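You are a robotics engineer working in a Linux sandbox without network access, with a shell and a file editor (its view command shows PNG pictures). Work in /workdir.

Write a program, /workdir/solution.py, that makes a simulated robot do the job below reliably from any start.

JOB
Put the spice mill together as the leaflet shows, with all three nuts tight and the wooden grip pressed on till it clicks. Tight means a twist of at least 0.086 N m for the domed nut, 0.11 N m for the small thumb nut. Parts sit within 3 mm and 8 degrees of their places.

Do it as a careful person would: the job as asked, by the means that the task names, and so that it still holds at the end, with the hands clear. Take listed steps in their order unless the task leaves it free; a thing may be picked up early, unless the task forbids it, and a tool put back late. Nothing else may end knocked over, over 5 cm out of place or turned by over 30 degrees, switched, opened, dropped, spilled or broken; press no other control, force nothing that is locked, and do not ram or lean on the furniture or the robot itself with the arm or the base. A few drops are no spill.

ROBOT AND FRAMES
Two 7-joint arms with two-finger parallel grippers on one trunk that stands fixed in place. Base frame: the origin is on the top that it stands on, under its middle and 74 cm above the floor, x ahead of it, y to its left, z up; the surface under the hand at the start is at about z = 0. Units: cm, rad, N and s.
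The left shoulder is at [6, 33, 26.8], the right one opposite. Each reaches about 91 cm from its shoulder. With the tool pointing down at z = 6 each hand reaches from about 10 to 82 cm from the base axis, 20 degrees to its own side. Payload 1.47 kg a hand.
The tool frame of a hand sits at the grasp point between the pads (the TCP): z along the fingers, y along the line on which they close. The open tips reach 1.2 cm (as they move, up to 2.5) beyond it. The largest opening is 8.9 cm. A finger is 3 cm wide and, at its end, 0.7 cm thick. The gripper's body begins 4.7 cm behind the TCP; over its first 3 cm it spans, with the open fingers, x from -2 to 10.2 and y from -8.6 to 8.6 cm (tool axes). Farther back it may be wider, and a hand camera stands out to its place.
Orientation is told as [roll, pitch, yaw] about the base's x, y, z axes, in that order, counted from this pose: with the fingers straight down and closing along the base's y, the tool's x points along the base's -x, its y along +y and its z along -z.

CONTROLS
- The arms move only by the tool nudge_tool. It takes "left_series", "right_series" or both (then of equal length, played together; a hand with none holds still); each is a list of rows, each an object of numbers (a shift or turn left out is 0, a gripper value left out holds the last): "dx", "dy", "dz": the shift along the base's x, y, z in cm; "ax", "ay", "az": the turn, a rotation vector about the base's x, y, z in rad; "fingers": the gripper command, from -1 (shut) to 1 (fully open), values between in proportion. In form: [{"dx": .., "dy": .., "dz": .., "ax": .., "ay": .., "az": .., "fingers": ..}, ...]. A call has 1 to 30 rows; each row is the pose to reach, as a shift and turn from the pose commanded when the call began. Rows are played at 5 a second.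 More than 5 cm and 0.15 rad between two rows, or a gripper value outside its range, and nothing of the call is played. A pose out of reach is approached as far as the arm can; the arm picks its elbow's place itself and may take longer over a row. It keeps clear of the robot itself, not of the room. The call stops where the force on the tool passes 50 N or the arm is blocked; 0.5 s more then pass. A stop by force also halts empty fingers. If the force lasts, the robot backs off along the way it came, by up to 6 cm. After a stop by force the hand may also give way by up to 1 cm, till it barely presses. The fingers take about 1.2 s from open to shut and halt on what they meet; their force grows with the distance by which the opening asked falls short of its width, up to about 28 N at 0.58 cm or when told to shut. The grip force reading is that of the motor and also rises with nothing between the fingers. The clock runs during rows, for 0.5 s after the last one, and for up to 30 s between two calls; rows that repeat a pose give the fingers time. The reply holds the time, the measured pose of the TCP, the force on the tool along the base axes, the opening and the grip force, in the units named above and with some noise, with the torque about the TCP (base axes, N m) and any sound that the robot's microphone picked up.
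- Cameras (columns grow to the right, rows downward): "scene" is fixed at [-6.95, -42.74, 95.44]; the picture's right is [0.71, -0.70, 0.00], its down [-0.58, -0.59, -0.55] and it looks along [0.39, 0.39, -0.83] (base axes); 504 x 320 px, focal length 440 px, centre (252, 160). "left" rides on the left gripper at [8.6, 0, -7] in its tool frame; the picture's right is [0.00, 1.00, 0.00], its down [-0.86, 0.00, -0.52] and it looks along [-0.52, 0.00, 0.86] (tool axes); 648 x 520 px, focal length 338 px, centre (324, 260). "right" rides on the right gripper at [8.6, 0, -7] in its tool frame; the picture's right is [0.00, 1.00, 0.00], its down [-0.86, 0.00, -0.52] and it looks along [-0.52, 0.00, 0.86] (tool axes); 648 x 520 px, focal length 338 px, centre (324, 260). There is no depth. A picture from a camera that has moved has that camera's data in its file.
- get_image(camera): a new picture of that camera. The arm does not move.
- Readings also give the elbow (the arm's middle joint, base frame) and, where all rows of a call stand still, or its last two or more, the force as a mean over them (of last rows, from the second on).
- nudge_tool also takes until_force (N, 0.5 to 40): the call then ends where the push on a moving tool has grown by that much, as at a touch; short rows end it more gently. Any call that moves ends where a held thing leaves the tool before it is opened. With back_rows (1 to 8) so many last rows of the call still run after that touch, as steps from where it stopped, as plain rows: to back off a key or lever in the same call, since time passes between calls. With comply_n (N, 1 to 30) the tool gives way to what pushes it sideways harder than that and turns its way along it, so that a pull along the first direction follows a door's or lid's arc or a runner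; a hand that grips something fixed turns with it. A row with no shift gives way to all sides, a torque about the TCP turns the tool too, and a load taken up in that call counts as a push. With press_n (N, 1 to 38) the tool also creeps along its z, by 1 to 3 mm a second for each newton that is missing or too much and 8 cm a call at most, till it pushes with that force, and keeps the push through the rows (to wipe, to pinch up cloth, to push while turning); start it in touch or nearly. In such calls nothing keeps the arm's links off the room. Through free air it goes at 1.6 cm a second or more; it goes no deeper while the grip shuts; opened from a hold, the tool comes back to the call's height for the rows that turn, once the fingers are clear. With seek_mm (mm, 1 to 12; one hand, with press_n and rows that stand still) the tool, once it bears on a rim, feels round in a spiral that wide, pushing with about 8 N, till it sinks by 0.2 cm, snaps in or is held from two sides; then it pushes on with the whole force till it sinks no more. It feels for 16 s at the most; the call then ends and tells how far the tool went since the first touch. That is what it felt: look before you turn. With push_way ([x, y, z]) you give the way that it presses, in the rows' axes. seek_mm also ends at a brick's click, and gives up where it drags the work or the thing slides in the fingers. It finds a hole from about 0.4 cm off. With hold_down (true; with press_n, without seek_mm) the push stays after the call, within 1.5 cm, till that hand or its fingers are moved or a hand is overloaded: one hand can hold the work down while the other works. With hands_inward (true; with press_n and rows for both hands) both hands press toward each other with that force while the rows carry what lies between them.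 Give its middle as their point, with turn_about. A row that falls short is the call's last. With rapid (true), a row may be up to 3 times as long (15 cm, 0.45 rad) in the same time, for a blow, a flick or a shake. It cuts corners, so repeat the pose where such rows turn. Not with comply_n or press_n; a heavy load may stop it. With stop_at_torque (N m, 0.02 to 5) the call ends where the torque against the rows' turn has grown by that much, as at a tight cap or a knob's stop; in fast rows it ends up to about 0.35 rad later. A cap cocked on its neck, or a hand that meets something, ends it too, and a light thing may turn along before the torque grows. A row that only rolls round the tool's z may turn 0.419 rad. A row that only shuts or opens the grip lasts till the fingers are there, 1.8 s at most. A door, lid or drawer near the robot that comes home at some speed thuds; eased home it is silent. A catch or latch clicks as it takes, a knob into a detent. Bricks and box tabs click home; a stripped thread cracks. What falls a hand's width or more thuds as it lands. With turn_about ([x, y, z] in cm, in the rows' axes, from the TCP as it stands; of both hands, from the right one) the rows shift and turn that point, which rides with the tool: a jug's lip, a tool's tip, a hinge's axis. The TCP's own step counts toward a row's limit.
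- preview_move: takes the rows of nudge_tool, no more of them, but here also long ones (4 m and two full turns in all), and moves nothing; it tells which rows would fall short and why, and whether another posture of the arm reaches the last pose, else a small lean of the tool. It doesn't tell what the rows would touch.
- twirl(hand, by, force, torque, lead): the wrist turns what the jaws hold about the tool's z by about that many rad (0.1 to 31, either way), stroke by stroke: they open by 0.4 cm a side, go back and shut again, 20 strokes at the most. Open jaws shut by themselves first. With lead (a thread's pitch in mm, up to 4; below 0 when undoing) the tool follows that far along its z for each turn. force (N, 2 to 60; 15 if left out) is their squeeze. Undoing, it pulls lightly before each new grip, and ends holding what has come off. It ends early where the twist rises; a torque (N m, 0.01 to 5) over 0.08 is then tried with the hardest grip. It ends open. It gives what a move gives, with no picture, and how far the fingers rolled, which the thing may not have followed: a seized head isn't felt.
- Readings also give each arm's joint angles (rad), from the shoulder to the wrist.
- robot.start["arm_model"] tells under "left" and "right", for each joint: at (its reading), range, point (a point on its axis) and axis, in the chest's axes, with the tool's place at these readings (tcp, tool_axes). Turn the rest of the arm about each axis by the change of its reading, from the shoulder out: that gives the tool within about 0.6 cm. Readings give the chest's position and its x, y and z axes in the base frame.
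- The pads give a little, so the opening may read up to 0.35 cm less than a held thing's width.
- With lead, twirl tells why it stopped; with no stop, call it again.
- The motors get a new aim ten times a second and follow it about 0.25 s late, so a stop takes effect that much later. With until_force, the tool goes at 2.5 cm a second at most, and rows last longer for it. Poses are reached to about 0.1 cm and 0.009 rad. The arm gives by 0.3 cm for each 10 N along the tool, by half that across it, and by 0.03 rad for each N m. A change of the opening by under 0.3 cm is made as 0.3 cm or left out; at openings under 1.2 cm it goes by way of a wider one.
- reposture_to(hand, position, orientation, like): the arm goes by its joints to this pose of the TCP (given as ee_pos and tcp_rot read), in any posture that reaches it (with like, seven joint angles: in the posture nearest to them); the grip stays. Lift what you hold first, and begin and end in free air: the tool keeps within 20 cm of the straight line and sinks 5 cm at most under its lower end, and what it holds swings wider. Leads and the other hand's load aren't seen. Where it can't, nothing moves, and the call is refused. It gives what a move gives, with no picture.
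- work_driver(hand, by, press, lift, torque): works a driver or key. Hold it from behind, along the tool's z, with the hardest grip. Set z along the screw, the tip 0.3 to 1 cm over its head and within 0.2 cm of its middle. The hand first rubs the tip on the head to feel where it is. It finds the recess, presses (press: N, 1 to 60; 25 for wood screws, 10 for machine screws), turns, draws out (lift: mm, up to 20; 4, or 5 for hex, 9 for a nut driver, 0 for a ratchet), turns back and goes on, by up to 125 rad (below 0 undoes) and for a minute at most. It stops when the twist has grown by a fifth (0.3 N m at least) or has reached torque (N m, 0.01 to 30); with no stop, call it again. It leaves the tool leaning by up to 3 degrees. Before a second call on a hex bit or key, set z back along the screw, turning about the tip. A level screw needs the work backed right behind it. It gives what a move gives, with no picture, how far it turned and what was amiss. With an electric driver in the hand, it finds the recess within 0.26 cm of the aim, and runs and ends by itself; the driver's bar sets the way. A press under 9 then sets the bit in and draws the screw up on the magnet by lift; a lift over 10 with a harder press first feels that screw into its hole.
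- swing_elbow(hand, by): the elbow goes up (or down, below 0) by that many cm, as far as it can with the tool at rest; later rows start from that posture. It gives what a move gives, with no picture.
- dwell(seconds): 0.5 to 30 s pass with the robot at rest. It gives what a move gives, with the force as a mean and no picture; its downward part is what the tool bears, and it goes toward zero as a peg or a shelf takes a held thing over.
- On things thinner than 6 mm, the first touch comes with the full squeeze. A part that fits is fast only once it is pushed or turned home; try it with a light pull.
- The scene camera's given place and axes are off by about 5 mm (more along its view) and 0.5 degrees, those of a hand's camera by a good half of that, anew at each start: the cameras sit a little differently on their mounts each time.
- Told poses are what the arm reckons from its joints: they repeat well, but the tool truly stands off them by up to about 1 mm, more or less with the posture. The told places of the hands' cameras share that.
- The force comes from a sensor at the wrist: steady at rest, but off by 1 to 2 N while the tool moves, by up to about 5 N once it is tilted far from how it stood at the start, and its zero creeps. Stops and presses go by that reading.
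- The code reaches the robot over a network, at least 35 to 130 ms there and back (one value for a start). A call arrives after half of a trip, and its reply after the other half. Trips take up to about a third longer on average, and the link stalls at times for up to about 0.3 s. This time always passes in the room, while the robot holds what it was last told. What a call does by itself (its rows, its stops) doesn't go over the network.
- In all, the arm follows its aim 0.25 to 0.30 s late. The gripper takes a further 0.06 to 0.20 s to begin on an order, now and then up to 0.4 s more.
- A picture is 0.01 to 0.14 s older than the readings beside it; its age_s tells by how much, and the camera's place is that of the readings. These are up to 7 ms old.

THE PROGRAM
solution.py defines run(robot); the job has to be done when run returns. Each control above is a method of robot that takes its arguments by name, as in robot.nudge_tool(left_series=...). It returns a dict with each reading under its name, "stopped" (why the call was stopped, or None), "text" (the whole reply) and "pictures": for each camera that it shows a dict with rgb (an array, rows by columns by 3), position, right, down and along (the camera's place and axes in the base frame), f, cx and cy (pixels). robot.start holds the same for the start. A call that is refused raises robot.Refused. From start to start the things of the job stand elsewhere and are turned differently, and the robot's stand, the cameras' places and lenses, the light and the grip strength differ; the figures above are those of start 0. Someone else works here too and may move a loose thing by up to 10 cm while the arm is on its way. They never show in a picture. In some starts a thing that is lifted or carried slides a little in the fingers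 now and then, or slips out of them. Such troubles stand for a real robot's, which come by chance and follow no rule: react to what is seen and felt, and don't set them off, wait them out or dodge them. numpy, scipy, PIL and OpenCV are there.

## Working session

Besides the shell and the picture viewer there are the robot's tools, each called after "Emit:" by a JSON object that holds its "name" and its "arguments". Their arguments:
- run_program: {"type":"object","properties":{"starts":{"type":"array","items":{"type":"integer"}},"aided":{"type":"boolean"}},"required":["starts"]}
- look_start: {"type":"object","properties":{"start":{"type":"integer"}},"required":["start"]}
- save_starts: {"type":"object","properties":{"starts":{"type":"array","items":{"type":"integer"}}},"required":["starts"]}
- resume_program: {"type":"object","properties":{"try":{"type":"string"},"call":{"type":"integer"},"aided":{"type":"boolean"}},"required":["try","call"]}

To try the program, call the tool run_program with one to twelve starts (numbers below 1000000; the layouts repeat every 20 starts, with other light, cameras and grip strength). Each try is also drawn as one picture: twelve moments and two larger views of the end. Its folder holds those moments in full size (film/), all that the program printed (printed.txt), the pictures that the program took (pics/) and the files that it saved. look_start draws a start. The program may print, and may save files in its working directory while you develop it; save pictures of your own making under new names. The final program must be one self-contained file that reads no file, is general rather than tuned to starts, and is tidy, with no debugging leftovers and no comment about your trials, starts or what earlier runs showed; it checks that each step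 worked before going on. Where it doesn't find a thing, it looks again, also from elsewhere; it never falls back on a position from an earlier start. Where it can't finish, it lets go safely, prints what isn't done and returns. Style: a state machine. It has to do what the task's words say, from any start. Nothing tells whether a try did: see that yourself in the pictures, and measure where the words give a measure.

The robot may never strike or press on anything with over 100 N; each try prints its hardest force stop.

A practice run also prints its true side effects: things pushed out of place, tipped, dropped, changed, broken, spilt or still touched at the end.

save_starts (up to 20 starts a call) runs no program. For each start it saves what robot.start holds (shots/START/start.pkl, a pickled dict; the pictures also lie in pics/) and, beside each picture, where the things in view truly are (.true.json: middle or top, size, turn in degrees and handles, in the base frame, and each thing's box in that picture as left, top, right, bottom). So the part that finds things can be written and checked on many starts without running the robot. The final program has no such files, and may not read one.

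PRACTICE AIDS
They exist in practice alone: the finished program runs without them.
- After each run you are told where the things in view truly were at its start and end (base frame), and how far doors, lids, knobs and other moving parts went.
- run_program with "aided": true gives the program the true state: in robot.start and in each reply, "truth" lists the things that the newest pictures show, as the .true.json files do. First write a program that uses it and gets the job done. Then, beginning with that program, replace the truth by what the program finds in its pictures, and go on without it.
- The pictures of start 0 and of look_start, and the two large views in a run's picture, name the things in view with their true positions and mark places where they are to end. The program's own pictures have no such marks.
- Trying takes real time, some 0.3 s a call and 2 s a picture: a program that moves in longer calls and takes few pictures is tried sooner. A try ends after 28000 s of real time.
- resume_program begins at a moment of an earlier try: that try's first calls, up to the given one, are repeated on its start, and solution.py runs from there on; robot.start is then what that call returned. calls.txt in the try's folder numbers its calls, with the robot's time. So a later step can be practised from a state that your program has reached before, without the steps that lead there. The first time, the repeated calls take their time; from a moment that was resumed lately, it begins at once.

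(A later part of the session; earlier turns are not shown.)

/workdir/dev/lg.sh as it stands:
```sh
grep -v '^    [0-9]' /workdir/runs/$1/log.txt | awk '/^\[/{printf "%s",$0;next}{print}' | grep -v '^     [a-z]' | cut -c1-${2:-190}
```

Emit:
{"name": "run_program", "arguments": {"starts": [20,23,25,27,29,30,32,33,34,36,37,38], "aided": true}}

```text
start 20: the program ran to its end; ended at 2557 s after 1403 calls; force stops 0; side effects: none; picture: runs/028_start20/film.png
truly, at the start (base frame, cm): spice mill box middle [38.5, 3.7, 4.8], turned -88.0 degrees; spice drawer middle [25.6, 20.5, 2.4], turned -90.0 degrees; mill spindle middle [41.5, 19.3, 7.4], turned -90.0 degrees; cone burr middle [43.4, 24.7, 1.8], turned 61.0 degrees; ring burr middle [43.9, 38.1, 1.6], turned 84.0 degrees; red hopper middle [28.0, 32.0, 3.3], turned 0.0 degrees; hopper cover middle [33.4, -34.5, 1.9], turned 5.0 degrees; spacer collar middle [27.6, -20.4, 1.3], turned 171.0 degrees; iron crank middle [45.0, -28.3, 2.0], turned -2.0 degrees; crank washer middle [22.5, -15.0, 2.0], turned -90.0 degrees; small thumb nut middle [22.5, -25.8, 1.8], turned -90.0 degrees; small thumb nut middle [26.2, -29.9, 1.8], turned 74.0 degrees; domed nut middle [47.4, -16.2, 1.6], turned -80.0 degrees; wooden crank grip middle [44.2, -35.5, 1.3], turned -98.0 degrees; spice mill leaflet middle [58.4, 9.3, 13.3], turned -91.0 degrees; crank board middle [32.5, -22.5, 1.3], turned -90.0 degrees
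truly, at the end (base frame, cm): spice mill box middle [38.6, 4.1, 4.8], turned -95.0 degrees; spice drawer middle [36.5, 4.2, 2.8], turned -95.0 degrees; mill spindle middle [30.0, -4.8, 1.0], turned -52.0 degrees; cone burr middle [38.5, 4.1, 8.2], turned 171.0 degrees; ring burr middle [38.5, 4.1, 8.2], turned 86.0 degrees; red hopper middle [38.5, 4.0, 10.5], turned 85.0 degrees; hopper cover middle [24.3, 4.8, 1.3], turned -42.0 degrees; iron crank middle [29.7, 0.6, 5.5], turned -19.0 degrees; small thumb nut middle [39.1, 10.9, 9.5], turned 134.0 degrees; small thumb nut middle [37.9, -2.7, 9.5], turned -49.0 degrees; domed nut middle [29.1, 2.0, 1.4], turned 10.0 degrees; wooden crank grip middle [30.1, 1.6, 9.8], turned -175.0 degrees; burr board middle [32.5, 26.5, 1.9], turned -90.0 degrees
LINE_UP: the hopper is not seen in the hand
CARRY: the hopper is not seen in the hand
CARRY: the hopper is not seen in the hand
SCREW: refused: row 1 steps farther than a row can; nothing moved
SET_DOWN: the right thumb nut slipped out
LINE_UP: the right thumb nut is not seen in the hand
LINE_UP: the right thumb nut is not seen in the hand
LINE_UP: the right thumb nut is not seen in the hand
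SCREW: refused: row 1 steps farther than a row can; nothing moved
SCREW: refused: row 1 steps farther than a row can; nothing moved
SCREW: refused: row 1 steps farther than a row can; nothing moved
SCREW: refused: row 1 steps farther than a row can; nothing moved
SCREW: refused: row 1 steps farther than a row can; nothing moved
PRESS_ON: the right arm fell short
LINE_UP: the grip touched too early
LINE_UP: the grip touched too early
CARRY: the grip slipped out
GRASP: the fingers met something beside the grip
GRASP: the fingers met something beside the grip
GRASP: the fingers met something beside the grip
CARRY: the grip slipped out
Not done: grip.

start 23: the program ran to its end; ended at 1560 s after 818 calls; force stops 0; side effects: none; picture: runs/028_start23/film.png
truly, at the start (base frame, cm): spice mill box middle [35.5, 11.9, 4.8], turned -96.0 degrees; spice drawer middle [25.6, 30.5, 2.4], turned -90.0 degrees; mill spindle middle [41.5, 29.3, 7.4], turned -90.0 degrees; cone burr middle [43.1, 33.6, 1.8], turned -166.0 degrees; ring burr middle [41.5, 43.5, 1.8], turned -90.0 degrees; red hopper middle [28.0, 42.0, 3.3], turned 0.0 degrees; hopper cover middle [30.4, -15.2, 2.1], turned -16.0 degrees; spacer collar middle [47.3, -16.4, 1.0], turned -121.0 degrees; iron crank middle [42.6, -8.5, 2.0], turned -18.0 degrees; small thumb nut middle [20.9, -15.8, 1.8], turned 130.0 degrees; small thumb nut middle [21.2, -29.8, 1.0], turned -121.0 degrees; domed nut middle [36.4, -0.4, 1.5], turned 71.0 degrees; wooden crank grip middle [40.2, -25.4, 1.3], turned -152.0 degrees; spice mill leaflet middle [58.0, 21.0, 13.3], turned -90.0 degrees; burr board middle [32.5, 36.5, 1.9], turned -90.0 degrees; crank board middle [32.5, -12.5, 1.3],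 turned -90.0 degrees
truly, at the end (base frame, cm): spice mill box middle [35.4, 11.9, 4.8], turned -96.0 degrees; spice drawer middle [33.3, 12.1, 2.8], turned -96.0 degrees; red hopper middle [35.4, 11.8, 10.5], turned 84.0 degrees; hopper cover middle [35.4, 11.7, 13.7], turned -75.0 degrees; spacer collar middle [35.4, 11.6, 15.5], turned -2.0 degrees; iron crank middle [35.3, 7.4, 17.1], turned -92.0 degrees; crank washer middle [35.4, 11.6, 17.2], turned 140.0 degrees; small thumb nut middle [36.0, 18.7, 9.5], turned 81.0 degrees; small thumb nut middle [34.5, 5.1, 9.5], turned -175.0 degrees; domed nut middle [35.4, 11.5, 18.5], turned 49.0 degrees; wooden crank grip middle [35.1, 3.0, 18.1], turned -154.0 degrees; burr board middle [32.5, 36.5, 1.9], turned -90.0 degrees
SCREW: refused: row 1 steps farther than a row can; nothing moved
SCREW: refused: row 1 steps farther than a row can; nothing moved
SCREW: refused: row 1 steps farther than a row can; nothing moved
SCREW: refused: row 1 steps farther than a row can; nothing moved
SCREW: refused: row 1 steps farther than a row can; nothing moved
The spice mill is put together.

start 25: the program ran to its end; ended at 1182 s after 625 calls; force stops 0; side effects: none; picture: runs/028_start25/film.png
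truly, at the start (base frame, cm): spice mill box middle [39.8, 2.2, 4.8], turned -91.0 degrees; spice drawer middle [25.6, 20.5, 2.4], turned -90.0 degrees; mill spindle middle [41.5, 19.3, 7.4], turned -90.0 degrees; cone burr middle [42.7, 14.6, 1.5], turned 152.0 degrees; ring burr middle [43.4, 31.7, 1.8], turned -26.0 degrees; red hopper middle [28.0, 32.0, 3.3], turned 0.0 degrees; hopper cover middle [34.2, -30.3, 2.1], turned -147.0 degrees; spacer collar middle [32.8, -21.0, 1.3], turned 51.0 degrees; iron crank middle [47.5, -19.9, 1.6], turned 88.0 degrees; crank washer middle [22.5, -15.0, 2.0], turned -90.0 degrees; small thumb nut middle [16.9, -33.7, 1.0], turned -145.0 degrees; domed nut middle [28.2, -15.3, 1.9], turned -161.0 degrees; wooden crank grip middle [42.3, -20.6, 2.1], turned -92.0 degrees; spice mill leaflet middle [58.0, 11.0, 13.3], turned -90.0 degrees; crank board middle [32.5, -22.5, 1.3], turned -90.0 degrees; burr board middle [32.5, 26.5, 1.9], turned -90.0 degrees
truly, at the end (base frame, cm): spice mill box middle [39.4, 2.0, 4.8], turned -94.0 degrees; spice drawer middle [37.3, 2.2, 2.8], turned -94.0 degrees; mill spindle middle [39.3, 2.0, 11.5], turned -160.0 degrees; ring burr middle [39.3, 2.0, 8.2], turned -92.0 degrees; red hopper middle [39.3, 2.0, 10.5], turned -94.0 degrees; hopper cover middle [34.2, -30.3, 2.1], turned -147.0 degrees; spacer collar middle [32.8, -21.0, 1.3], turned 51.0 degrees; iron crank middle [47.5, -19.9, 1.6], turned 88.0 degrees; crank washer middle [22.5, -15.0, 2.0], turned -90.0 degrees; small thumb nut middle [39.8, 8.8, 9.5], turned 21.0 degrees; small thumb nut middle [38.8, -4.8, 9.6], turned -172.0 degrees; domed nut middle [28.2, -15.3, 1.9], turned -161.0 degrees; wooden crank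 grip middle [42.3, -20.6, 2.1], turned -92.0 degrees; burr board middle [32.5, 26.5, 1.9], turned -90.0 degrees
GRASP: the fingers met something beside the ring
GRASP: the fingers met something beside the ring
SCREW: refused: row 1 steps farther than a row can; nothing moved
CARRY: the right thumb nut is not seen in the hand
SCREW: refused: row 1 steps farther than a row can; nothing moved
SCREW: refused: row 1 steps farther than a row can; nothing moved
SCREW: refused: row 1 steps farther than a row can; nothing moved
SCREW: refused: row 1 steps farther than a row can; nothing moved
Not done: right thumb nut, cover, collar, crank, washer, domed nut, grip.

start 27: the program ran to its end; ended at 720 s after 410 calls; force stops 0; side effects: none; picture: runs/028_start27/film.png
truly, at the start (base frame, cm): spice mill box middle [35.4, 2.7, 4.8], turned -90.0 degrees; spice drawer middle [33.3, 19.4, 2.4], turned 23.0 degrees; mill spindle middle [41.5, 19.3, 7.4], turned -90.0 degrees; cone burr middle [41.5, 26.5, 1.8], turned -90.0 degrees; ring burr middle [41.5, 33.5, 1.8], turned -90.0 degrees; red hopper middle [28.0, 32.0, 3.3], turned 0.0 degrees; hopper cover middle [33.0, -28.0, 2.1], turned -90.0 degrees; spacer collar middle [47.2, -31.9, 1.0], turned -77.0 degrees; iron crank middle [43.5, -15.8, 2.8], turned 41.0 degrees; crank washer middle [22.5, -15.0, 2.0], turned -90.0 degrees; domed nut middle [24.7, -20.7, 1.9], turned -55.0 degrees; wooden crank grip middle [42.5, -27.0, 2.1], turned 112.0 degrees; spice mill leaflet middle [58.0, 11.0, 13.3], turned -90.0 degrees; crank board middle [32.5, -22.5, 1.3], turned -90.0 degrees; burr board middle [32.5, 26.5, 1.9], turned -90.0 degrees
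truly, at the end (base frame, cm): spice mill box middle [35.4, 2.9, 4.8], turned -91.0 degrees; spice drawer middle [33.3, 2.9, 2.8], turned -91.0 degrees; mill spindle middle [35.3, 2.9, 11.5], turned -171.0 degrees; cone burr middle [35.3, 2.9, 8.2], turned 124.0 degrees; ring burr middle [19.3, -0.5, 1.0], turned 118.0 degrees; red hopper middle [28.0, 32.0, 3.3], turned 0.0 degrees; hopper cover middle [33.0, -28.0, 2.1], turned -90.0 degrees; spacer collar middle [47.2, -31.9, 1.0], turned -77.0 degrees; iron crank middle [43.5, -15.8, 2.8], turned 41.0 degrees; crank washer middle [22.5, -15.0, 2.0], turned -90.0 degrees; small thumb nut middle [11.7, -23.1, 1.0], turned -141.0 degrees; small thumb nut middle [26.7, -38.7, 1.0], turned -79.0 degrees; domed nut middle [24.7, -20.7, 1.9], turned -55.0 degrees; wooden crank grip middle [42.5, -27.0, 2.1], turned 112.0 degrees; burr board middle [32.5, 26.5, 1.9], turned -90.0 degrees
Not done: ring, hopper, left thumb nut, right thumb nut, cover, collar, crank, washer, domed nut, grip.

start 29: the program ran to its end; ended at 1415 s after 789 calls; force stops 0; side effects: none; picture: runs/028_start29/film.png
truly, at the start (base frame, cm): spice mill box middle [36.6, -5.0, 4.8], turned -86.0 degrees; spice drawer middle [25.6, 15.5, 2.4], turned -90.0 degrees; mill spindle middle [41.5, 14.3, 7.4], turned -90.0 degrees; cone burr middle [38.0, 13.3, 1.8], turned -7.0 degrees; ring burr middle [45.0, 32.6, 1.7], turned 7.0 degrees; red hopper middle [35.5, 30.6, 3.3], turned -88.0 degrees; hopper cover middle [31.9, -27.9, 2.1], turned -4.0 degrees; spacer collar middle [37.0, -17.5, 1.3], turned -68.0 degrees; iron crank middle [44.2, -40.2, 1.8], turned -109.0 degrees; crank washer middle [22.5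, -20.0, 2.0], turned -90.0 degrees; small thumb nut middle [16.6, -26.1, 1.0], turned 146.0 degrees; small thumb nut middle [22.5, -43.9, 1.0], turned -4.0 degrees; domed nut middle [43.4, -30.3, 1.9], turned -70.0 degrees; wooden crank grip middle [37.1, -40.8, 1.3], turned -39.0 degrees; spice mill leaflet middle [58.5, 5.0, 13.3], turned -90.0 degrees; crank board middle [32.5, -27.5, 1.3], turned -90.0 degrees
truly, at the end (base frame, cm): spice mill box middle [36.9, -4.7, 4.8], turned -83.0 degrees; spice drawer middle [34.8, -5.1, 2.8], turned -83.0 degrees; mill spindle middle [36.8, -4.8, 11.5], turned 89.0 degrees; cone burr middle [36.8, -4.8, 8.2], turned 165.0 degrees; ring burr middle [36.8, -4.8, 8.2], turned 99.0 degrees; red hopper middle [36.8, -4.9, 10.5], turned -83.0 degrees; hopper cover middle [17.0, -3.9, 1.3], turned 30.0 degrees; spacer collar middle [37.0, -17.5, 1.3], turned -68.0 degrees; iron crank middle [44.2, -40.2, 1.8], turned -109.0 degrees; crank washer middle [22.5, -20.0, 2.0], turned -90.0 degrees; small thumb nut middle [36.0, 2.0, 9.5], turned -169.0 degrees; small thumb nut middle [37.6, -11.5, 9.5], turned 99.0 degrees; domed nut middle [43.4, -30.3, 1.9], turned -70.0 degrees; wooden crank grip middle [37.1, -40.8, 1.3], turned -39.0 degrees; crank board middle [32.5, -27.5, 1.3], turned -90.0 degrees
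SCREW: refused: row 1 steps farther than a row can; nothing moved
SCREW: refused: row 1 steps farther than a row can; nothing moved
GRASP: the fingers did not close on the right thumb nut
SCREW: refused: row 1 steps farther than a row can; nothing moved
SCREW: refused: row 1 steps farther than a row can; nothing moved
Not done: cover, collar, crank, washer, domed nut, grip.

start 30: the program ran to its end; ended at 1012 s after 528 calls; force stops 1, the hardest at 61 N; side effects: none; picture: runs/028_start30/film.png
truly, at the start (base frame, cm): spice mill box middle [31.0, 2.6, 4.8], turned -85.0 degrees; spice drawer middle [20.6, 20.5, 2.4], turned -90.0 degrees; mill spindle middle [36.5, 19.3, 7.4], turned -90.0 degrees; cone burr middle [39.4, 23.6, 1.8], turned 146.0 degrees; ring burr middle [36.5, 33.5, 1.8], turned -90.0 degrees; red hopper middle [23.0, 32.0, 3.3], turned 0.0 degrees; hopper cover middle [27.2, -24.6, 2.1], turned 11.0 degrees; spacer collar middle [31.0, -11.7, 1.3], turned 26.0 degrees; iron crank middle [38.7, -16.8, 2.8], turned -5.0 degrees; crank washer middle [17.5, -15.0, 2.0], turned -90.0 degrees; domed nut middle [42.8, -28.1, 1.5], turned 72.0 degrees; wooden crank grip middle [39.0, -8.0, 1.3], turned 35.0 degrees; spice mill leaflet middle [53.0, 11.0, 13.3], turned -90.0 degrees; burr board middle [27.5, 26.5, 1.9], turned -90.0 degrees; crank board middle [27.5, -22.5, 1.3], turned -90.0 degrees
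truly, at the end (base frame, cm): spice mill box middle [31.0, 2.9, 4.8], turned -97.0 degrees; spice drawer middle [28.8, 3.2, 2.8], turned -97.0 degrees; mill spindle middle [30.9, 2.9, 11.5], turned -102.0 degrees; ring burr middle [30.9, 2.9, 8.2], turned 84.0 degrees; red hopper middle [30.9, 2.8, 10.5], turned 83.0 degrees; hopper cover middle [27.2, -24.6, 2.1], turned 11.0 degrees; spacer collar middle [31.0, -11.7, 1.3], turned 26.0 degrees; iron crank middle [38.7, -16.8, 2.8], turned -5.0 degrees; crank washer middle [17.5, -15.0, 2.0], turned -90.0 degrees; small thumb nut middle [30.0, -3.8, 9.5], turned -123.0 degrees; domed nut middle [42.8, -28.1, 1.5], turned 72.0 degrees; wooden crank grip middle [39.0, -8.0, 1.3], turned 35.0 degrees; burr board middle [27.5, 26.5, 1.9], turned -90.0 degrees
CHECK: the left arm did not get there: stopped (left hand): the force on the tool passed its limit at 61 N (the readings are from after the stop) (hand on the other arm); the commanded pose is now the measured one
SCREW: refused: row 1 steps farther than a row can; nothing moved
SCREW: refused: row 1 steps farther than a row can; nothing moved
SCREW: refused: row 1 steps farther than a row can; nothing moved
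SCREW: refused: row 1 steps farther than a row can; nothing moved
SCREW: refused: row 1 steps farther than a row can; nothing moved
Not done: right thumb nut, cover, collar, crank, washer, domed nut, grip.

start 32: the program ran to its end; ended at 1075 s after 537 calls; force stops 0; side effects: spice drawer on the floor; picture: runs/028_start32/film.png
truly, at the start (base frame, cm): spice mill box middle [30.5, 7.0, 4.8], turned 65.0 degrees; spice drawer middle [20.6, 25.5, 2.4], turned -90.0 degrees; mill spindle middle [36.5, 24.3, 7.4], turned -90.0 degrees; cone burr middle [35.9, 28.3, 1.8], turned 138.0 degrees; ring burr middle [36.5, 38.5, 1.8], turned -90.0 degrees; red hopper middle [23.0, 37.0, 3.3], turned 0.0 degrees; hopper cover middle [28.1, -26.8, 2.1], turned 105.0 degrees; spacer collar middle [27.4, -17.2, 1.3], turned -161.0 degrees; iron crank middle [42.6, -17.3, 1.8], turned -69.0 degrees; crank washer middle [17.5, -10.0, 2.0], turned -90.0 degrees; small thumb nut middle [5.0, -20.3, 1.0], turned -44.0 degrees; small thumb nut middle [15.1, -27.2, 1.8], turned -89.0 degrees; domed nut middle [32.1, -11.3, 1.9], turned 159.0 degrees; wooden crank grip middle [36.1, -29.4, 1.7], turned -117.0 degrees; spice mill leaflet middle [53.0, 16.0, 13.3], turned -90.0 degrees; crank board middle [27.5, -17.5, 1.3], turned -90.0 degrees
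truly, at the end (base frame, cm): spice mill box middle [30.7, 6.9, 4.8], turned -81.0 degrees; mill spindle middle [36.5, 24.3, 7.4], turned -90.0 degrees; cone burr middle [35.9, 28.3, 1.8], turned 138.0 degrees; ring burr middle [36.5, 38.5, 1.8], turned -90.0 degrees; red hopper middle [23.0, 37.0, 3.3], turned 0.0 degrees; hopper cover middle [28.1, -26.8, 2.1], turned 105.0 degrees; spacer collar middle [27.4, -17.2, 1.3], turned -161.0 degrees; iron crank middle [42.6, -17.3, 1.8], turned -69.0 degrees; crank washer middle [17.5, -10.0, 2.0], turned -90.0 degrees; small thumb nut middle [5.0, -20.3, 1.0], turned -44.0 degrees; small thumb nut middle [15.1, -27.2, 1.8], turned -89.0 degrees; domed nut middle [32.1, -11.3, 1.9], turned 159.0 degrees; wooden crank grip middle [36.1, -29.4, 1.7], turned -117.0 degrees; burr board middle [27.5, 31.5, 1.9], turned -90.0 degrees
Not done: drawer, spindle, cone, ring, hopper, left thumb nut, right thumb nut, cover, collar, crank, washer, domed nut, grip.

start 33: the program ran to its end; ended at 1128 s after 551 calls; force stops 1, the hardest at 71 N; side effects: none; picture: runs/028_start33/film.png
truly, at the start (base frame, cm): spice mill box middle [34.7, 2.3, 4.8], turned -175.0 degrees; spice drawer middle [25.6, 20.5, 2.4], turned -90.0 degrees; mill spindle middle [41.5, 19.3, 7.4], turned -90.0 degrees; cone burr middle [37.3, 16.0, 1.8], turned 125.0 degrees; ring burr middle [42.1, 31.6, 1.8], turned 12.0 degrees; red hopper middle [28.0, 32.0, 3.3], turned 0.0 degrees; hopper cover middle [36.2, -22.4, 2.1], turned 2.0 degrees; spacer collar middle [30.3, -10.9, 1.0], turned 43.0 degrees; iron crank middle [43.7, -13.8, 2.0], turned 14.0 degrees; crank washer middle [22.5, -15.0, 2.0], turned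 -90.0 degrees; small thumb nut middle [17.1, -23.3, 1.0], turned 116.0 degrees; small thumb nut middle [24.3, -37.4, 1.0], turned -122.0 degrees; domed nut middle [27.6, -24.3, 1.9], turned 159.0 degrees; wooden crank grip middle [35.2, -30.8, 2.1], turned -140.0 degrees; spice mill leaflet middle [58.2, 12.5, 13.3], turned -89.0 degrees; crank board middle [32.5, -22.5, 1.3], turned -90.0 degrees
truly, at the end (base frame, cm): spice mill box middle [36.6, 1.7, 4.8], turned -99.0 degrees; spice drawer middle [34.4, 2.1, 2.8], turned -99.0 degrees; mill spindle middle [36.5, 1.8, 11.5], turned -5.0 degrees; cone burr middle [36.5, 1.8, 8.2], turned 16.0 degrees; ring burr middle [36.5, 1.8, 8.2], turned -98.0 degrees; red hopper middle [36.5, 1.8, 10.5], turned 82.0 degrees; hopper cover middle [36.2, -22.4, 2.1], turned 2.0 degrees; spacer collar middle [30.3, -10.9, 1.0], turned 43.0 degrees; iron crank middle [43.7, -13.8, 2.0], turned 14.0 degrees; crank washer middle [22.5, -15.0, 2.0], turned -90.0 degrees; small thumb nut middle [17.1, -23.3, 1.0], turned 116.0 degrees; small thumb nut middle [37.5, 8.4, 9.6], turned -112.0 degrees; domed nut middle [27.6, -24.3, 1.9], turned 159.0 degrees; wooden crank grip middle [35.2, -30.8, 2.1], turned -140.0 degrees; burr board middle [32.5, 26.5, 1.9], turned -90.0 degrees
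SCREW: refused: row 1 steps farther than a row can; nothing moved
Not done: left thumb nut, right thumb nut, cover, collar, crank, washer, domed nut, grip.

start 34: the program ran to its end; ended at 1906 s after 1027 calls; force stops 0; side effects: spice washer is still touched; picture: runs/028_start34/film.png
truly, at the start (base frame, cm): spice mill box middle [36.0, 2.7, 4.8], turned -86.0 degrees; spice drawer middle [25.6, 20.5, 2.4], turned -90.0 degrees; mill spindle middle [41.5, 19.3, 7.4], turned -90.0 degrees; cone burr middle [36.4, 18.2, 1.8], turned 45.0 degrees; ring burr middle [41.5, 33.5, 1.8], turned -90.0 degrees; red hopper middle [28.0, 32.0, 3.3], turned 0.0 degrees; hopper cover middle [33.0, -28.0, 2.1], turned -90.0 degrees; spacer collar middle [33.8, -11.0, 1.1], turned -74.0 degrees; iron crank middle [40.6, -19.5, 2.0], turned -25.0 degrees; crank washer middle [22.5, -15.0, 2.0], turned -90.0 degrees; small thumb nut middle [14.5, -23.6, 1.0], turned 135.0 degrees; small thumb nut middle [17.8, -38.4, 1.0], turned 73.0 degrees; domed nut middle [31.7, -20.8, 1.9], turned -138.0 degrees; wooden crank grip middle [39.1, -37.5, 1.3], turned -104.0 degrees; spice mill leaflet middle [58.1, 11.5, 13.3], turned -90.0 degrees; crank board middle [32.5, -22.5, 1.3], turned -90.0 degrees
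truly, at the end (base frame, cm): spice mill box middle [35.9, 2.6, 4.8], turned -84.0 degrees; spice drawer middle [33.8, 2.4, 2.8], turned -84.0 degrees; ring burr middle [35.8, 2.6, 8.2], turned -84.0 degrees; red hopper middle [35.8, 2.6, 10.5], turned -83.0 degrees; hopper cover middle [35.8, 2.6, 13.7], turned -57.0 degrees; spacer collar middle [35.8, 2.6, 15.5], turned 122.0 degrees; iron crank middle [35.2, -1.7, 16.9], turned -97.0 degrees; crank washer middle [20.0, -54.8, 29.9], turned 147.0 degrees; small thumb nut middle [35.1, 9.4, 9.5], turned -142.0 degrees; small thumb nut middle [36.5, -4.1, 9.5], turned 167.0 degrees; domed nut middle [31.7, -20.8, 1.9], turned -138.0 degrees; wooden crank grip middle [39.1, -37.5, 1.3], turned -104.0 degrees; burr board middle [32.5, 26.5, 1.9], turned -90.0 degrees
SET_DOWN: refused: it found no way there; nothing moved
SET_DOWN: refused: it found no way there; nothing moved
GRASP: the fingers did not close on the left thumb nut
SCREW: refused: row 1 steps farther than a row can; nothing moved
SCREW: refused: row 1 steps farther than a row can; nothing moved
SCREW: refused: row 1 steps farther than a row can; nothing moved
SCREW: refused: row 1 steps farther than a row can; nothing moved
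SCREW: refused: row 1 steps farther than a row can; nothing moved
Not done: washer, domed nut, grip.

start 36: the program ran to its end; ended at 1035 s after 565 calls; force stops 0; side effects: none; picture: runs/028_start36/film.png
truly, at the start (base frame, cm): spice mill box middle [32.0, 7.0, 4.8], turned -88.0 degrees; spice drawer middle [20.6, 25.5, 2.4], turned -90.0 degrees; mill spindle middle [36.5, 24.3, 7.4], turned -90.0 degrees; cone burr middle [31.6, 26.4, 1.8], turned 17.0 degrees; ring burr middle [37.9, 34.1, 1.8], turned -78.0 degrees; red hopper middle [23.0, 37.0, 3.3], turned 0.0 degrees; hopper cover middle [28.0, -23.0, 2.1], turned -90.0 degrees; spacer collar middle [33.1, -14.4, 1.3], turned 51.0 degrees; iron crank middle [32.7, -5.6, 1.8], turned -169.0 degrees; crank washer middle [17.5, -10.0, 2.0], turned -90.0 degrees; small thumb nut middle [20.9, -20.8, 1.8], turned -120.0 degrees; domed nut middle [23.1, -14.5, 1.9], turned -64.0 degrees; wooden crank grip middle [40.0, -28.0, 2.1], turned -121.0 degrees; spice mill leaflet middle [53.0, 16.0, 13.3], turned -89.0 degrees; crank board middle [27.5, -17.5, 1.3], turned -90.0 degrees; burr board middle [27.5, 31.5, 1.9], turned -90.0 degrees
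truly, at the end (base frame, cm): spice mill box middle [31.8, 8.1, 4.8], turned -97.0 degrees; spice drawer middle [29.7, 8.4, 2.8], turned -97.0 degrees; mill spindle middle [31.6, 8.4, 11.6], turned 27.0 degrees; cone burr middle [31.7, 8.2, 8.2], turned -42.0 degrees; ring burr middle [35.0, -38.0, 1.0], turned 92.0 degrees; red hopper middle [23.0, 37.0, 3.3], turned 0.0 degrees; hopper cover middle [28.0, -23.0, 2.1], turned -90.0 degrees; spacer collar middle [33.1, -14.4, 1.3], turned 51.0 degrees; iron crank middle [32.7, -5.6, 1.8], turned -169.0 degrees; crank washer middle [17.5, -10.0, 2.0], turned -90.0 degrees; small thumb nut middle [20.9, -20.8, 1.8], turned -120.0 degrees; small thumb nut middle [20.7, -35.2, 1.0], turned -125.0 degrees; domed nut middle [23.1, -14.5, 1.9], turned -64.0 degrees; wooden crank grip middle [40.0, -28.0, 2.1], turned -121.0 degrees; burr board middle [27.5, 31.5, 1.9], turned -90.0 degrees
LINE_UP: the ring is not seen in the hand
Not done: ring, hopper, left thumb nut, right thumb nut, cover, collar, crank, washer, domed nut, grip.

start 37: the program ran to its end; ended at 681 s after 362 calls; force stops 4, the hardest at 92 N; side effects: none; picture: runs/028_start37/film.png
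truly, at the start (base frame, cm): spice mill box middle [39.1, 0.5, 4.8], turned -83.0 degrees; spice drawer middle [25.6, 20.5, 2.4], turned -90.0 degrees; mill spindle middle [41.5, 19.3, 7.4], turned -90.0 degrees; cone burr middle [41.0, 23.8, 1.8], turned 8.0 degrees; ring burr middle [35.9, 15.6, 1.8], turned 96.0 degrees; red hopper middle [38.7, 35.4, 3.3], turned -171.0 degrees; hopper cover middle [33.1, -23.2, 2.1], turned -17.0 degrees; spacer collar middle [43.0, -34.0, 1.1], turned -176.0 degrees; iron crank middle [41.0, -13.1, 2.0], turned 8.0 degrees; small thumb nut middle [7.8, -21.2, 1.0], turned -144.0 degrees; small thumb nut middle [30.9, -32.0, 1.8], turned -159.0 degrees; domed nut middle [22.5, -20.5, 1.9], turned -90.0 degrees; wooden crank grip middle [45.0, -18.6, 2.1], turned -109.0 degrees; spice mill leaflet middle [58.4, 12.0, 13.3], turned -90.0 degrees; crank board middle [32.5, -22.5, 1.3], turned -90.0 degrees; burr board middle [32.5, 26.5, 1.9], turned -90.0 degrees
truly, at the end (base frame, cm): spice mill box middle [40.4, 1.5, 4.8], turned -101.0 degrees; spice drawer middle [37.9, 2.0, 2.8], turned -101.0 degrees; mill spindle middle [40.3, 1.4, 11.6], turned 1.0 degrees; red hopper middle [40.3, 1.3, 10.5], turned 97.0 degrees; hopper cover middle [33.1, -23.2, 2.1], turned -17.0 degrees; spacer collar middle [43.0, -34.0, 1.1], turned -176.0 degrees; iron crank middle [41.0, -13.1, 2.0], turned 8.0 degrees; crank washer middle [22.5, -15.0, 2.0], turned -90.0 degrees; small thumb nut middle [7.8, -21.2, 1.0], turned -144.0 degrees; domed nut middle [22.5, -20.5, 1.9], turned -90.0 degrees; wooden crank grip middle [45.0, -18.6, 2.1], turned -109.0 degrees; burr board middle [32.5, 26.5, 1.9], turned -90.0 degrees
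CARRY: the left hand was stopped: stopped in row 8 (left hand): the held thing left the tool; the commanded pose is now the measured one
CARRY: the ring slipped out
SCREW: refused: row 1 steps farther than a row can; nothing moved
SCREW: refused: row 1 steps farther than a row can; nothing moved
SCREW: refused: row 1 steps farther than a row can; nothing moved
SCREW: refused: row 1 steps farther than a row can; nothing moved
Not done: left thumb nut, right thumb nut, cover, collar, crank, washer, domed nut, grip.

start 38: the program ran to its end; ended at 992 s after 466 calls; force stops 0; side effects: none; picture: runs/028_start38/film.png
truly, at the start (base frame, cm): spice mill box middle [37.0, -18.2, 4.8], turned -91.0 degrees; spice drawer middle [25.6, 0.5, 2.4], turned -90.0 degrees; mill spindle middle [41.5, -0.7, 7.4], turned -90.0 degrees; cone burr middle [34.3, -5.3, 1.5], turned 91.0 degrees; ring burr middle [41.4, 15.9, 1.8], turned 68.0 degrees; red hopper middle [28.0, 12.0, 3.3], turned 0.0 degrees; hopper cover middle [27.7, -45.4, 2.1], turned 149.0 degrees; spacer collar middle [46.9, -53.2, 1.0], turned -149.0 degrees; iron crank middle [33.2, -31.8, 2.0], turned 166.0 degrees; crank washer middle [22.5, -35.0, 2.0], turned -90.0 degrees; small thumb nut middle [11.9, -44.6, 1.0], turned 56.0 degrees; small thumb nut middle [7.7, -54.3, 1.0], turned 122.0 degrees; domed nut middle [41.9, -51.4, 1.9], turned 49.0 degrees; wooden crank grip middle [37.9, -39.4, 2.1], turned 82.0 degrees; burr board middle [32.5, 6.5, 1.9], turned -90.0 degrees; spice mill leaflet middle [58.0, -9.0, 13.3], turned -90.0 degrees
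truly, at the end (base frame, cm): spice mill box middle [37.0, -18.2, 4.8], turned -91.0 degrees; spice drawer middle [34.9, -18.2, 2.8], turned -91.0 degrees; mill spindle middle [37.1, -13.2, 7.8], turned 120.0 degrees; cone burr middle [34.3, -5.3, 1.5], turned 91.0 degrees; ring burr middle [41.4, 15.9, 1.8], turned 68.0 degrees; red hopper middle [28.0, 12.0, 3.3], turned 0.0 degrees; hopper cover middle [27.7, -45.4, 2.1], turned 149.0 degrees; spacer collar middle [46.9, -53.2, 1.0], turned -149.0 degrees; iron crank middle [33.2, -31.8, 2.0], turned 166.0 degrees; crank washer middle [22.5, -35.0, 2.0], turned -90.0 degrees; small thumb nut middle [11.9, -44.6, 1.0], turned 56.0 degrees; small thumb nut middle [7.7, -54.3, 1.0], turned 122.0 degrees; domed nut middle [41.9, -51.4, 1.9], turned 49.0 degrees; wooden crank grip middle [37.9, -39.4, 2.1], turned 82.0 degrees; crank board middle [32.5, -42.5, 1.3], turned -90.0 degrees
CARRY: the left arm fell short
CARRY: the left arm fell short
CARRY: the left arm fell short
CARRY: the spindle slipped out
CHOOSE: no way to grasp the spindle
CHOOSE: no way to grasp the spindle
CHOOSE: no way to grasp the spindle
CHOOSE: no way to grasp the spindle
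CHOOSE: no way to grasp the spindle
CHOOSE: no way to grasp the spindle
CHOOSE: no way to grasp the spindle
CHOOSE: no way to grasp the spindle
CHOOSE: no way to grasp the spindle
CHOOSE: no way to grasp the spindle
CHOOSE: no way to grasp the spindle
CHOOSE: no way to grasp the spindle
CHOOSE: no way to grasp the spindle
CHOOSE: no way to grasp the spindle
CHOOSE: no way to grasp the spindle
CHOOSE: no way to grasp the spindle
Not done: spindle, cone, ring, hopper, left thumb nut, right thumb nut, cover, collar, crank, washer, domed nut, grip.
```

```bash
cd /workdir; bash dev/lg.sh 028_start20 170 | grep -v "NEXT_PART\|RECOVER" | head -75
```

```text
[0 0s] SURVEY   => SQUARE_BOX cpu 28.5
[29 43s] FIND drawer  => CHOOSE cpu 1.3 drawer at [25.46 20.55  2.4 ] tilt 0 yaw 0 | err [-0.14  0.05 -0.  ] tilt 0 yaw 0
[34 79s] CHOOSE drawer  => GRASP cpu 1.2 left seat True cost 0.8 x -2.4 lean -0.20 aside 0.4 depth 0.6 open 7.3 drop 0.00
[34 79s] GRASP drawer  => CARRY cpu 0.1 drawer at [25.41 20.54  5.91] tilt 0 yaw 0 | err [-0.19  0.04  3.51] tilt 0 yaw 0
[41 97s] CARRY drawer  => LINE_UP cpu 0.6 drawer at [25.93  2.98 13.09] tilt 0 yaw 3 | err [-0.17 -0.02 -0.01] tilt 0 yaw 3
[48 107s] LINE_UP drawer  => SLIDE_IN cpu 0.3 drawer at [26.19  3.15  3.4 ] tilt 0 yaw 2 | err [-0.11  0.15  0.  ] tilt 0 yaw 2
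[53 116s] SLIDE_IN drawer  => PUSH_HOME cpu 0.0 drawer at [32.96  3.43  2.9 ] tilt 0 yaw 2 | err [ 6.66  0.43 -0.5 ] tilt 0 yaw 2
[68 148s] FIND spindle  => CHOOSE cpu 0.7 spindle at [41.36 19.37  7.3 ] tilt 0 yaw 3 | err [-0.14  0.07 -0.1 ] tilt 0 yaw 0
[74 157s] CHOOSE spindle  => GRASP cpu 0.1 left seat True cost 0.0 x 0.0 lean 0.00 aside 0 depth 0.6 open 2.9 drop 0.00
[74 157s] GRASP spindle  => CARRY cpu 0.1 spindle at [41.36 19.38 10.83] tilt 0 yaw 3 | err [-0.14  0.08  3.43] tilt 0 yaw 0
[82 173s] CARRY spindle  => LINE_UP cpu 0.8 spindle at [38.48  3.59 18.29] tilt 0 yaw -23 | err [-0.12 -0.01 -0.01] tilt 1 yaw -1
[90 186s] LINE_UP spindle  => INSERT cpu 1.0 spindle at [38.38  3.75 14.72] tilt 0 yaw 2 | err [-0.12  0.05 -1.88] tilt 0 yaw 30
[101 196s] INSERT spindle  => RELEASE cpu 0.0 spindle at [38.32  3.73 11.34] tilt 0 yaw 3 | err [-0.18  0.03 -5.26] tilt 0 yaw 30
[102 201s] RELEASE spindle  => CHECK cpu 0.0 spindle at [38.32  3.73 11.34] tilt 0 yaw 3 | err [-0.18  0.03 -5.26] tilt 0 yaw 30
[110 212s] FIND cone  => CHOOSE cpu 1.1 cone at [43.24 24.72  1.8 ] tilt 0 yaw 150 | err [-0.16  0.02 -0.  ] tilt 0 yaw 151
[116 220s] CHOOSE cone  => GRASP cpu 3.1 left seat True cost 2.1 x 0.0 lean 0.59 aside -1 depth 0.05 open 4.8 drop 0.62
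[116 220s] GRASP cone  => CARRY cpu 0.1 cone at [43.25 24.78  5.28] tilt 0 yaw 150 | err [-0.15  0.08  3.48] tilt 0 yaw 151
[123 240s] CARRY cone  => LINE_UP cpu 0.5 cone at [38.26  3.75 22.76] tilt 3 yaw -72 | err [-0.04 -0.05  0.06] tilt 0 yaw -73
[131 255s] LINE_UP cone  => INSERT cpu 0.3 cone at [38.63  3.55 19.78] tilt 0 yaw -73 | err [ 0.03 -0.15  0.08] tilt 2 yaw -73
[136 260s] INSERT cone  => RELEASE cpu 0.0 cone at [38.5   3.56  8.83] tilt 0 yaw -73 | err [ -0.1   -0.14 -10.87] tilt 2 yaw -73
[145 286s] RELEASE cone  => CHECK cpu 0.0 cone at [38.5   3.56  8.83] tilt 0 yaw -73 | err [ -0.1   -0.14 -10.87] tilt 2 yaw -73
[153 297s] FIND ring  => CHOOSE cpu 3.8 ring at [43.78 38.13  1.59] tilt 17 yaw -7 | err [-0.12  0.03 -0.01] tilt 18 yaw 174
[162 311s] CHOOSE ring  => GRASP cpu 8.3 left seat True cost 0.8 x 0.0 lean -0.59 aside 0.7 depth 0.25 open 6.5 drop 0.00
[162 311s] GRASP ring  => CARRY cpu 0.1 ring at [43.8  38.21  5.15] tilt 16 yaw -6 | err [-0.1   0.11  3.55] tilt 18 yaw 174
[169 337s] CARRY ring  => LINE_UP cpu 1.6 ring at [38.61  3.63 22.78] tilt 0 yaw 3 | err [ 0.01  0.03 -0.02] tilt 1 yaw 183
[176 348s] LINE_UP ring  => INSERT cpu 0.4 ring at [38.86  3.54 19.83] tilt 0 yaw 2 | err [ 0.06 -0.06  0.03] tilt 1 yaw 182
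[181 354s] INSERT ring  => LINE_UP cpu 0.0 ring at [38.87  3.57 10.81] tilt 0 yaw 2 | err [ 0.07 -0.03 -8.99] tilt 1 yaw 182
[184 368s] LINE_UP ring  => INSERT cpu 0.9 ring at [38.71  3.62 10.78] tilt 0 yaw 2 | err [-0.09  0.12 -0.02] tilt 2 yaw 182
[192 374s] INSERT ring  => LINE_UP cpu 0.0 ring at [38.73  3.59 10.77] tilt 0 yaw 3 | err [-0.07  0.09 -0.03] tilt 2 yaw 182
[202 394s] LINE_UP ring  => INSERT cpu 1.0 ring at [38.6   3.58 10.8 ] tilt 0 yaw 2 | err [-0.1   0.08 -0.  ] tilt 3 yaw 181
[210 399s] INSERT ring  => RELEASE cpu 0.0 ring at [38.45  3.59  8.37] tilt 1 yaw 1 | err [-0.25  0.09 -2.43] tilt 3 yaw 181
[215 410s] RELEASE ring  => CHECK cpu 0.0 ring at [38.45  3.59  8.37] tilt 1 yaw 1 | err [-0.25  0.09 -2.43] tilt 3 yaw 181
[223 422s] FIND hopper  => CHOOSE cpu 1.7 hopper at [27.86 32.04  3.3 ] tilt 0 yaw 90 | err [-0.14  0.04 -0.  ] tilt 0 yaw 90
[230 431s] CHOOSE hopper  => GRASP cpu 2.0 left seat True cost 1.0 x 0.0 lean 0.00 aside 0 depth 0.6 open 8.9 drop 0.00
[230 431s] GRASP hopper  => CARRY cpu 0.1 hopper at [27.86 31.97  6.79] tilt 0 yaw 90 | err [-0.14 -0.03  3.49] tilt 0 yaw 90
[237 450s] CARRY hopper  => LINE_UP cpu 0.7 hopper at [38.63  3.68 22.76] tilt 0 yaw 3 | err [ 0.03 -0.02  0.16] tilt 0 yaw 2
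[244 461s] LINE_UP hopper  => INSERT cpu 0.4 hopper at [38.66  3.55 18.17] tilt 0 yaw 2 | err [-0.04 -0.05  0.17] tilt 0 yaw 1
[249 468s] INSERT hopper  => LINE_UP cpu 0.0 hopper at [38.71  3.32 12.6 ] tilt 0 yaw 2 | err [ 0.01 -0.28 -5.4 ] tilt 0 yaw 1
[251 476s] LINE_UP hopper  => INSERT cpu 0.4 hopper at [38.74  3.52 12.58] tilt 0 yaw 3 | err [0.04 0.12 0.08] tilt 0 yaw 2
[256 480s] INSERT hopper  => LINE_UP cpu 0.0 hopper at [38.72  3.47 12.55] tilt 0 yaw 3 | err [0.02 0.07 0.05] tilt 0 yaw 2
[266 498s] LINE_UP hopper  => INSERT cpu 0.9 hopper at [38.76  3.49 12.61] tilt 0 yaw 5 | err [0.16 0.09 0.21] tilt 1 yaw 3
[274 503s] INSERT hopper  => LINE_UP cpu 0.0 hopper at [38.72  3.5  12.58] tilt 0 yaw 4 | err [0.12 0.1  0.18] tilt 1 yaw 3
[284 521s] LINE_UP hopper  => INSERT cpu 1.0 hopper at [38.66  3.5  12.62] tilt 0 yaw 3 | err [-0.04  0.   -0.08] tilt 3 yaw 3
[292 527s] INSERT hopper  => LINE_UP cpu 0.0 hopper at [38.59  3.54 12.62] tilt 0 yaw 2 | err [-0.11  0.04 -0.08] tilt 3 yaw 3
[302 545s] LINE_UP hopper  => TROUBLE the hopper is not seen in the hand cpu 0.5 hopper at [38.64  3.5  12.62] tilt 0 yaw 2 | err [-0.36 -0.2  -0.08] tilt 12 yaw 3
[306 547s] CARRY hopper  => CARRY cpu 1.0 hopper at [38.85  3.34 22.57] tilt 0 yaw -178 | err [ 0.45  0.24 -0.13] tilt 12 yaw 182
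[314 562s] CARRY hopper  => TROUBLE the hopper is not seen in the hand cpu 0.8 hopper at [39.08  3.6  22.6 ] tilt 0 yaw 172 | err [ 0.48  0.2  -0.1 ] tilt 12 yaw 173
[322 574s] CARRY hopper  => TROUBLE the hopper is not seen in the hand cpu 0.6 hopper at [38.83  3.63 22.63] tilt 0 yaw 172 | err [ 0.43  0.13 -0.07] tilt 12 yaw 172
[330 584s] SET_DOWN hopper  => FIND cpu 0.1 hopper at [32.  29.   3.3] tilt 0 yaw 105 | err [ -6.4  25.5 -19.4] tilt 12 yaw 172
[337 605s] FIND hopper  => CHOOSE cpu 2.1 hopper at [31.37 29.52  3.3 ] tilt 0 yaw 106 | err [-0.13  0.02 -0.  ] tilt 0 yaw 106
[342 612s] CHOOSE hopper  => GRASP cpu 0.6 left seat True cost 0.9 x 0.0 lean 0.00 aside 0 depth 0.6 open 8.9 drop 0.00
[342 612s] GRASP hopper  => CARRY cpu 0.1 hopper at [31.41 29.54  6.79] tilt 0 yaw 106 | err [-0.09  0.04  3.49] tilt 0 yaw 106
[349 631s] CARRY hopper  => LINE_UP cpu 0.8 hopper at [38.85  3.7  22.63] tilt 0 yaw 171 | err [0.05 0.   0.03] tilt 0 yaw 172
[356 644s] LINE_UP hopper  => INSERT cpu 0.5 hopper at [38.88  3.68 18.18] tilt 0 yaw 172 | err [0.08 0.08 0.08] tilt 0 yaw 173
[361 651s] INSERT hopper  => LINE_UP cpu 0.0 hopper at [38.65  3.84 12.54] tilt 0 yaw 172 | err [-0.15  0.24 -5.56] tilt 0 yaw 173
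[363 660s] LINE_UP hopper  => INSERT cpu 0.6 hopper at [38.52  3.98 12.58] tilt 0 yaw 172 | err [-0.18  0.08 -0.02] tilt 0 yaw 172
[368 663s] INSERT hopper  => RELEASE cpu 0.0 hopper at [38.6   4.01 10.5 ] tilt 0 yaw 172 | err [-0.1   0.11 -2.1 ] tilt 0 yaw 172
[369 667s] RELEASE hopper  => CHECK cpu 0.0 hopper at [38.6   4.01 10.5 ] tilt 0 yaw 172 | err [-0.1   0.11 -2.1 ] tilt 0 yaw 172
[376 676s] FIND left thumb nut  => CHOOSE cpu 2.6 left thumb nut at [ 22.58 -25.71   1.79] tilt 0 yaw -27 | err [ 0.08  0.09 -0.01] tilt 0 yaw 0
[386 690s] CHOOSE left thumb nut  => GRASP cpu 4.4 right seat False cost 1.0 x 0.0 lean -0.39 aside 0 depth 0.6 open 3.9 drop 0.00
[386 690s] GRASP left thumb nut  => SET_DOWN cpu 0.1 left thumb nut at [ 22.58 -25.79   5.31] tilt 0 yaw -27 | err [0.08 0.01 3.51] tilt 0 yaw 0
[393 708s] SET_DOWN left thumb nut  => FIND cpu 0.1 left thumb nut at [21.  2.  1.] tilt 0 yaw 0 | err [-1.5 27.8 -0.8] tilt 0 yaw 0
[399 725s] FIND left thumb nut  => CHOOSE cpu 1.7 left thumb nut at [21.02  1.94  1.  ] tilt 0 yaw 156 | err [ 0.12  0.04 -0.  ] tilt 0 yaw 27
[408 735s] CHOOSE left thumb nut  => GRASP cpu 0.3 right seat True cost 0.3 x 0.0 lean 0.00 aside 0 depth 0.6 open 3.9 drop 0.00
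[408 735s] GRASP left thumb nut  => CARRY cpu 0.1 left thumb nut at [21.01  1.84  4.5 ] tilt 0 yaw 156 | err [ 0.11 -0.06  3.5 ] tilt 0 yaw 27
[415 749s] CARRY left thumb nut  => LINE_UP cpu 0.4 left thumb nut at [39.53 10.65 21.13] tilt 0 yaw 6 | err [0.03 0.05 0.03] tilt 0 yaw 238
[421 762s] LINE_UP left thumb nut  => INSERT cpu 0.4 left thumb nut at [39.48 10.69 11.05] tilt 0 yaw 5 | err [-0.22  0.19  0.35] tilt 0 yaw 238
[429 772s] INSERT left thumb nut  => START_THREAD cpu 0.0 left thumb nut at [39.43 10.71 10.53] tilt 0 yaw 5 | err [-0.27  0.21 -0.17] tilt 0 yaw 238
[436 785s] START_THREAD left thumb nut  => SCREW cpu 0.0 left thumb nut at [39.62 10.73 10.3 ] tilt 1 yaw -112 | err [-0.08  0.23 -0.4 ] tilt 0 yaw 238
[439 791s] SCREW left thumb nut  => CHECK cpu 0.0 left thumb nut at [39.45 10.67  9.49] tilt 0 yaw 5 | err [-0.25  0.17 -1.21] tilt 0 yaw 238
[444 800s] CHECK left thumb nut  => SCREW cpu 1.0 left thumb nut at [39.24 10.94  9.98] tilt 0 yaw 8 | err [0.04 0.04 0.08] tilt 0 yaw 53
[449 808s] SCREW left thumb nut  => TROUBLE refused: row 1 steps farther than a row can; nothing moved cpu 0.0 left thumb nut at [39.24 10.94  9.98] tilt 0 yaw 8 | err [0
[462 834s] SCREW left thumb nut  => CHECK cpu 0.2 left thumb nut at [39.21 10.9   9.49] tilt 0 yaw 8 | err [ 0.01  0.   -0.41] tilt 0 yaw 53
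[505 921s] FIND right thumb nut  => CHOOSE cpu 2.0 right thumb nut at [ 26.32 -29.95   1.79] tilt 0 yaw 157 | err [ 0.12 -0.05 -0.01] tilt 0 yaw 164
[514 933s] CHOOSE right thumb nut  => GRASP cpu 3.1 right seat False cost 0.6 x 0.0 lean -0.39 aside 0 depth 0.6 open 3.9 drop 0.00
```

```bash
cd /workdir; grep -B6 -A2 REFUSED runs/028_start23/log.txt | head -50 | cut -c1-170
```

```text
    288 r 5 stop_at_torque=0.1 p 36.11,18.70,12.51 r 0.00,0.00,-2.70 w 2.19 F -1.7,-2.9,2.8 Tz 0.000
    289 r 8  p 36.07,18.70,12.27 r 0.00,0.00,-0.65 w 2.16 F 0.5,0.8,0.3 Tz 0.000
    290 r 5 stop_at_torque=0.1 p 36.07,18.71,12.18 r 0.00,-0.00,-2.70 w 2.16 F -2.1,-0.6,0.2 Tz -0.020
    291 r 8  p 36.07,18.72,12.50 r 0.00,0.00,-0.65 w 2.13 F -2.3,1.0,0.6 Tz -0.020
    292 r 5 stop_at_torque=0.1 p 36.11,18.71,12.47 r -0.00,0.00,-2.70 w 2.13 F -1.7,-0.9,3.9 Tz 0.000
    293 r 8  p 36.07,18.72,12.06 r 0.01,-0.01,-0.65 w 2.13 F 0.4,-0.1,0.1 Tz 0.000
    294 nudge_tool REFUSED row 1 steps farther than a row can; nothing moved
  => TROUBLE refused: row 1 steps farther than a row can; nothing moved cpu 0.1 left thumb nut at [36.08 18.69 10.03] tilt 1 yaw 100 | err [ 0.08  0.09 -0.97] tilt 0 yaw 
[294 582s] RECOVER left thumb nut
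--
    303 r 20 until_force=4 p 36.08,18.74,15.42 r 0.00,0.00,-0.65 w 3.63 F -0.2,-0.3,1.5 Tz -0.020 STOP stopped in row 11 (right hand): the force on the tool change
    304 r 4  p 36.01,18.79,12.53 r -0.00,-0.00,-0.66 w 2.13 F -2.0,-1.2,1.3 Tz -0.010
    305 r 5 stop_at_torque=0.1 p 36.14,18.73,12.49 r 0.00,0.01,-2.70 w 2.13 F 1.6,1.5,1.0 Tz -0.010
    306 r 8  p 36.08,18.72,12.34 r 0.00,-0.01,-0.66 w 2.16 F 0.6,0.6,0.0 Tz 0.000
    307 r 5 stop_at_torque=0.1 p 36.10,18.71,12.31 r -0.00,0.00,-2.69 w 2.16 F 1.1,-2.2,-1.5 Tz -0.030
    308 r 8  p 36.06,18.71,12.69 r 0.00,0.00,-0.66 w 2.16 F -1.3,-2.0,3.6 Tz -0.010
    309 nudge_tool REFUSED row 1 steps farther than a row can; nothing moved
  => TROUBLE refused: row 1 steps farther than a row can; nothing moved cpu 0.1 left thumb nut at [36.08 18.69 10.03] tilt 1 yaw 100 | err [ 0.08  0.09 -0.97] tilt 0 yaw 
[309 610s] RECOVER left thumb nut
--
    316 r 4  p 36.17,18.63,17.46 r -0.00,-0.00,-0.66 w 2.97 F 0.4,-0.2,0.4 Tz -0.020
    317 r 2  p 36.16,18.63,17.46 r -0.00,-0.00,-0.66 w 3.63 F 0.5,-0.1,0.3 Tz -0.020
    318 r 20 until_force=4 p 36.12,18.65,15.42 r -0.00,-0.01,-0.66 w 3.69 F 0.1,-0.3,1.2 Tz -0.030 STOP stopped in row 11 (right hand): the force on the tool change
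    319 r 4  p 36.12,18.66,12.40 r 0.00,0.00,-0.65 w 2.16 F 0.6,0.4,0.1 Tz -0.010
    320 r 5 stop_at_torque=0.1 p 36.02,18.67,12.40 r 0.00,-0.00,-2.70 w 2.16 F 0.6,1.1,-3.7 Tz 0.000
    321 r 8  p 36.06,18.73,12.69 r -0.00,0.00,-0.65 w 2.16 F -1.9,-1.2,0.7 Tz -0.010
    322 nudge_tool REFUSED row 1 steps farther than a row can; nothing moved
  => TROUBLE refused: row 1 steps farther than a row can; nothing moved cpu 0.0 left thumb nut at [36.08 18.69 10.03] tilt 1 yaw 100 | err [ 0.08  0.09 -0.97] tilt 0 yaw 
[322 633s] RECOVER left thumb nut
--
    419 l 18 press_n=4 p 34.71,5.17,12.37 r 0.01,0.01,0.45 w 2.19 F -6.3,2.0,5.0 Tz 0.010
    420 l 3  p 34.72,5.17,12.37 r 0.01,0.01,0.44 w 2.19 F -4.6,-0.3,0.5 Tz 0.000
    421 l 3  p 34.72,5.17,12.37 r 0.01,0.01,0.44 w 2.19 F -2.8,-1.7,-4.0 Tz 0.000
  => SCREW cpu 0.0 right thumb nut at [34.53  5.11 10.05] tilt 1 yaw -65 | err [-0.07  0.01 -0.95] tilt 1 yaw -63
[421 822s] SCREW right thumb nut
    422 l 8  p 34.86,5.06,12.79 r -0.00,-0.01,2.50 w 2.16 F -1.8,-1.9,0.8 Tz 0.020
    423 nudge_tool REFUSED row 1 steps farther than a row can; nothing moved
  => TROUBLE refused: row 1 steps farther than a row can; nothing moved cpu 0.0 right thumb nut at [34.53  5.11 10.05] tilt 1 yaw -65 | err [-0.07  0.01 -0.95] tilt 1 yaw
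[423 825s] RECOVER right thumb nut
--
    454 l 5 stop_at_torque=0.1 p 34.64,5.17,12.12 r 0.00,-0.00,0.45 w 2.16 F 0.1,0.0,0.6 Tz -0.010
    455 l 8  p 34.65,5.16,12.24 r -0.00,0.00,2.49 w 2.16 F 0.3,1.0,0.8 Tz 0.000
    456 l 5 stop_at_torque=0.1 p 34.65,5.15,12.21 r 0.00,0.00,0.45 w 2.13 F -0.9,1.7,3.5 Tz 0.010
    457 l 8  p 34.61,5.17,11.97 r 0.00,-0.00,2.50 w 2.13 F -1.1,0.1,0.5 Tz 0.010
    458 l 5 stop_at_torque=0.1 p 34.61,5.15,11.94 r 0.00,0.00,0.45 w 2.13 F 0.5,-1.3,-5.5 Tz -0.030
    459 l 8  p 34.57,5.13,12.29 r -0.00,-0.00,2.50 w 2.16 F -1.3,-1.0,0.7 Tz 0.020
    460 nudge_tool REFUSED row 1 steps farther than a row can; nothing moved
  => TROUBLE refused: row 1 steps farther than a row can; nothing moved cpu 0.2 right thumb nut at [34.53  5.11 10.05] tilt 1 yaw -65 | err [-0.07  0.01 -0.95] tilt 1 yaw
[460 902s] RECOVER right thumb nut
--
```

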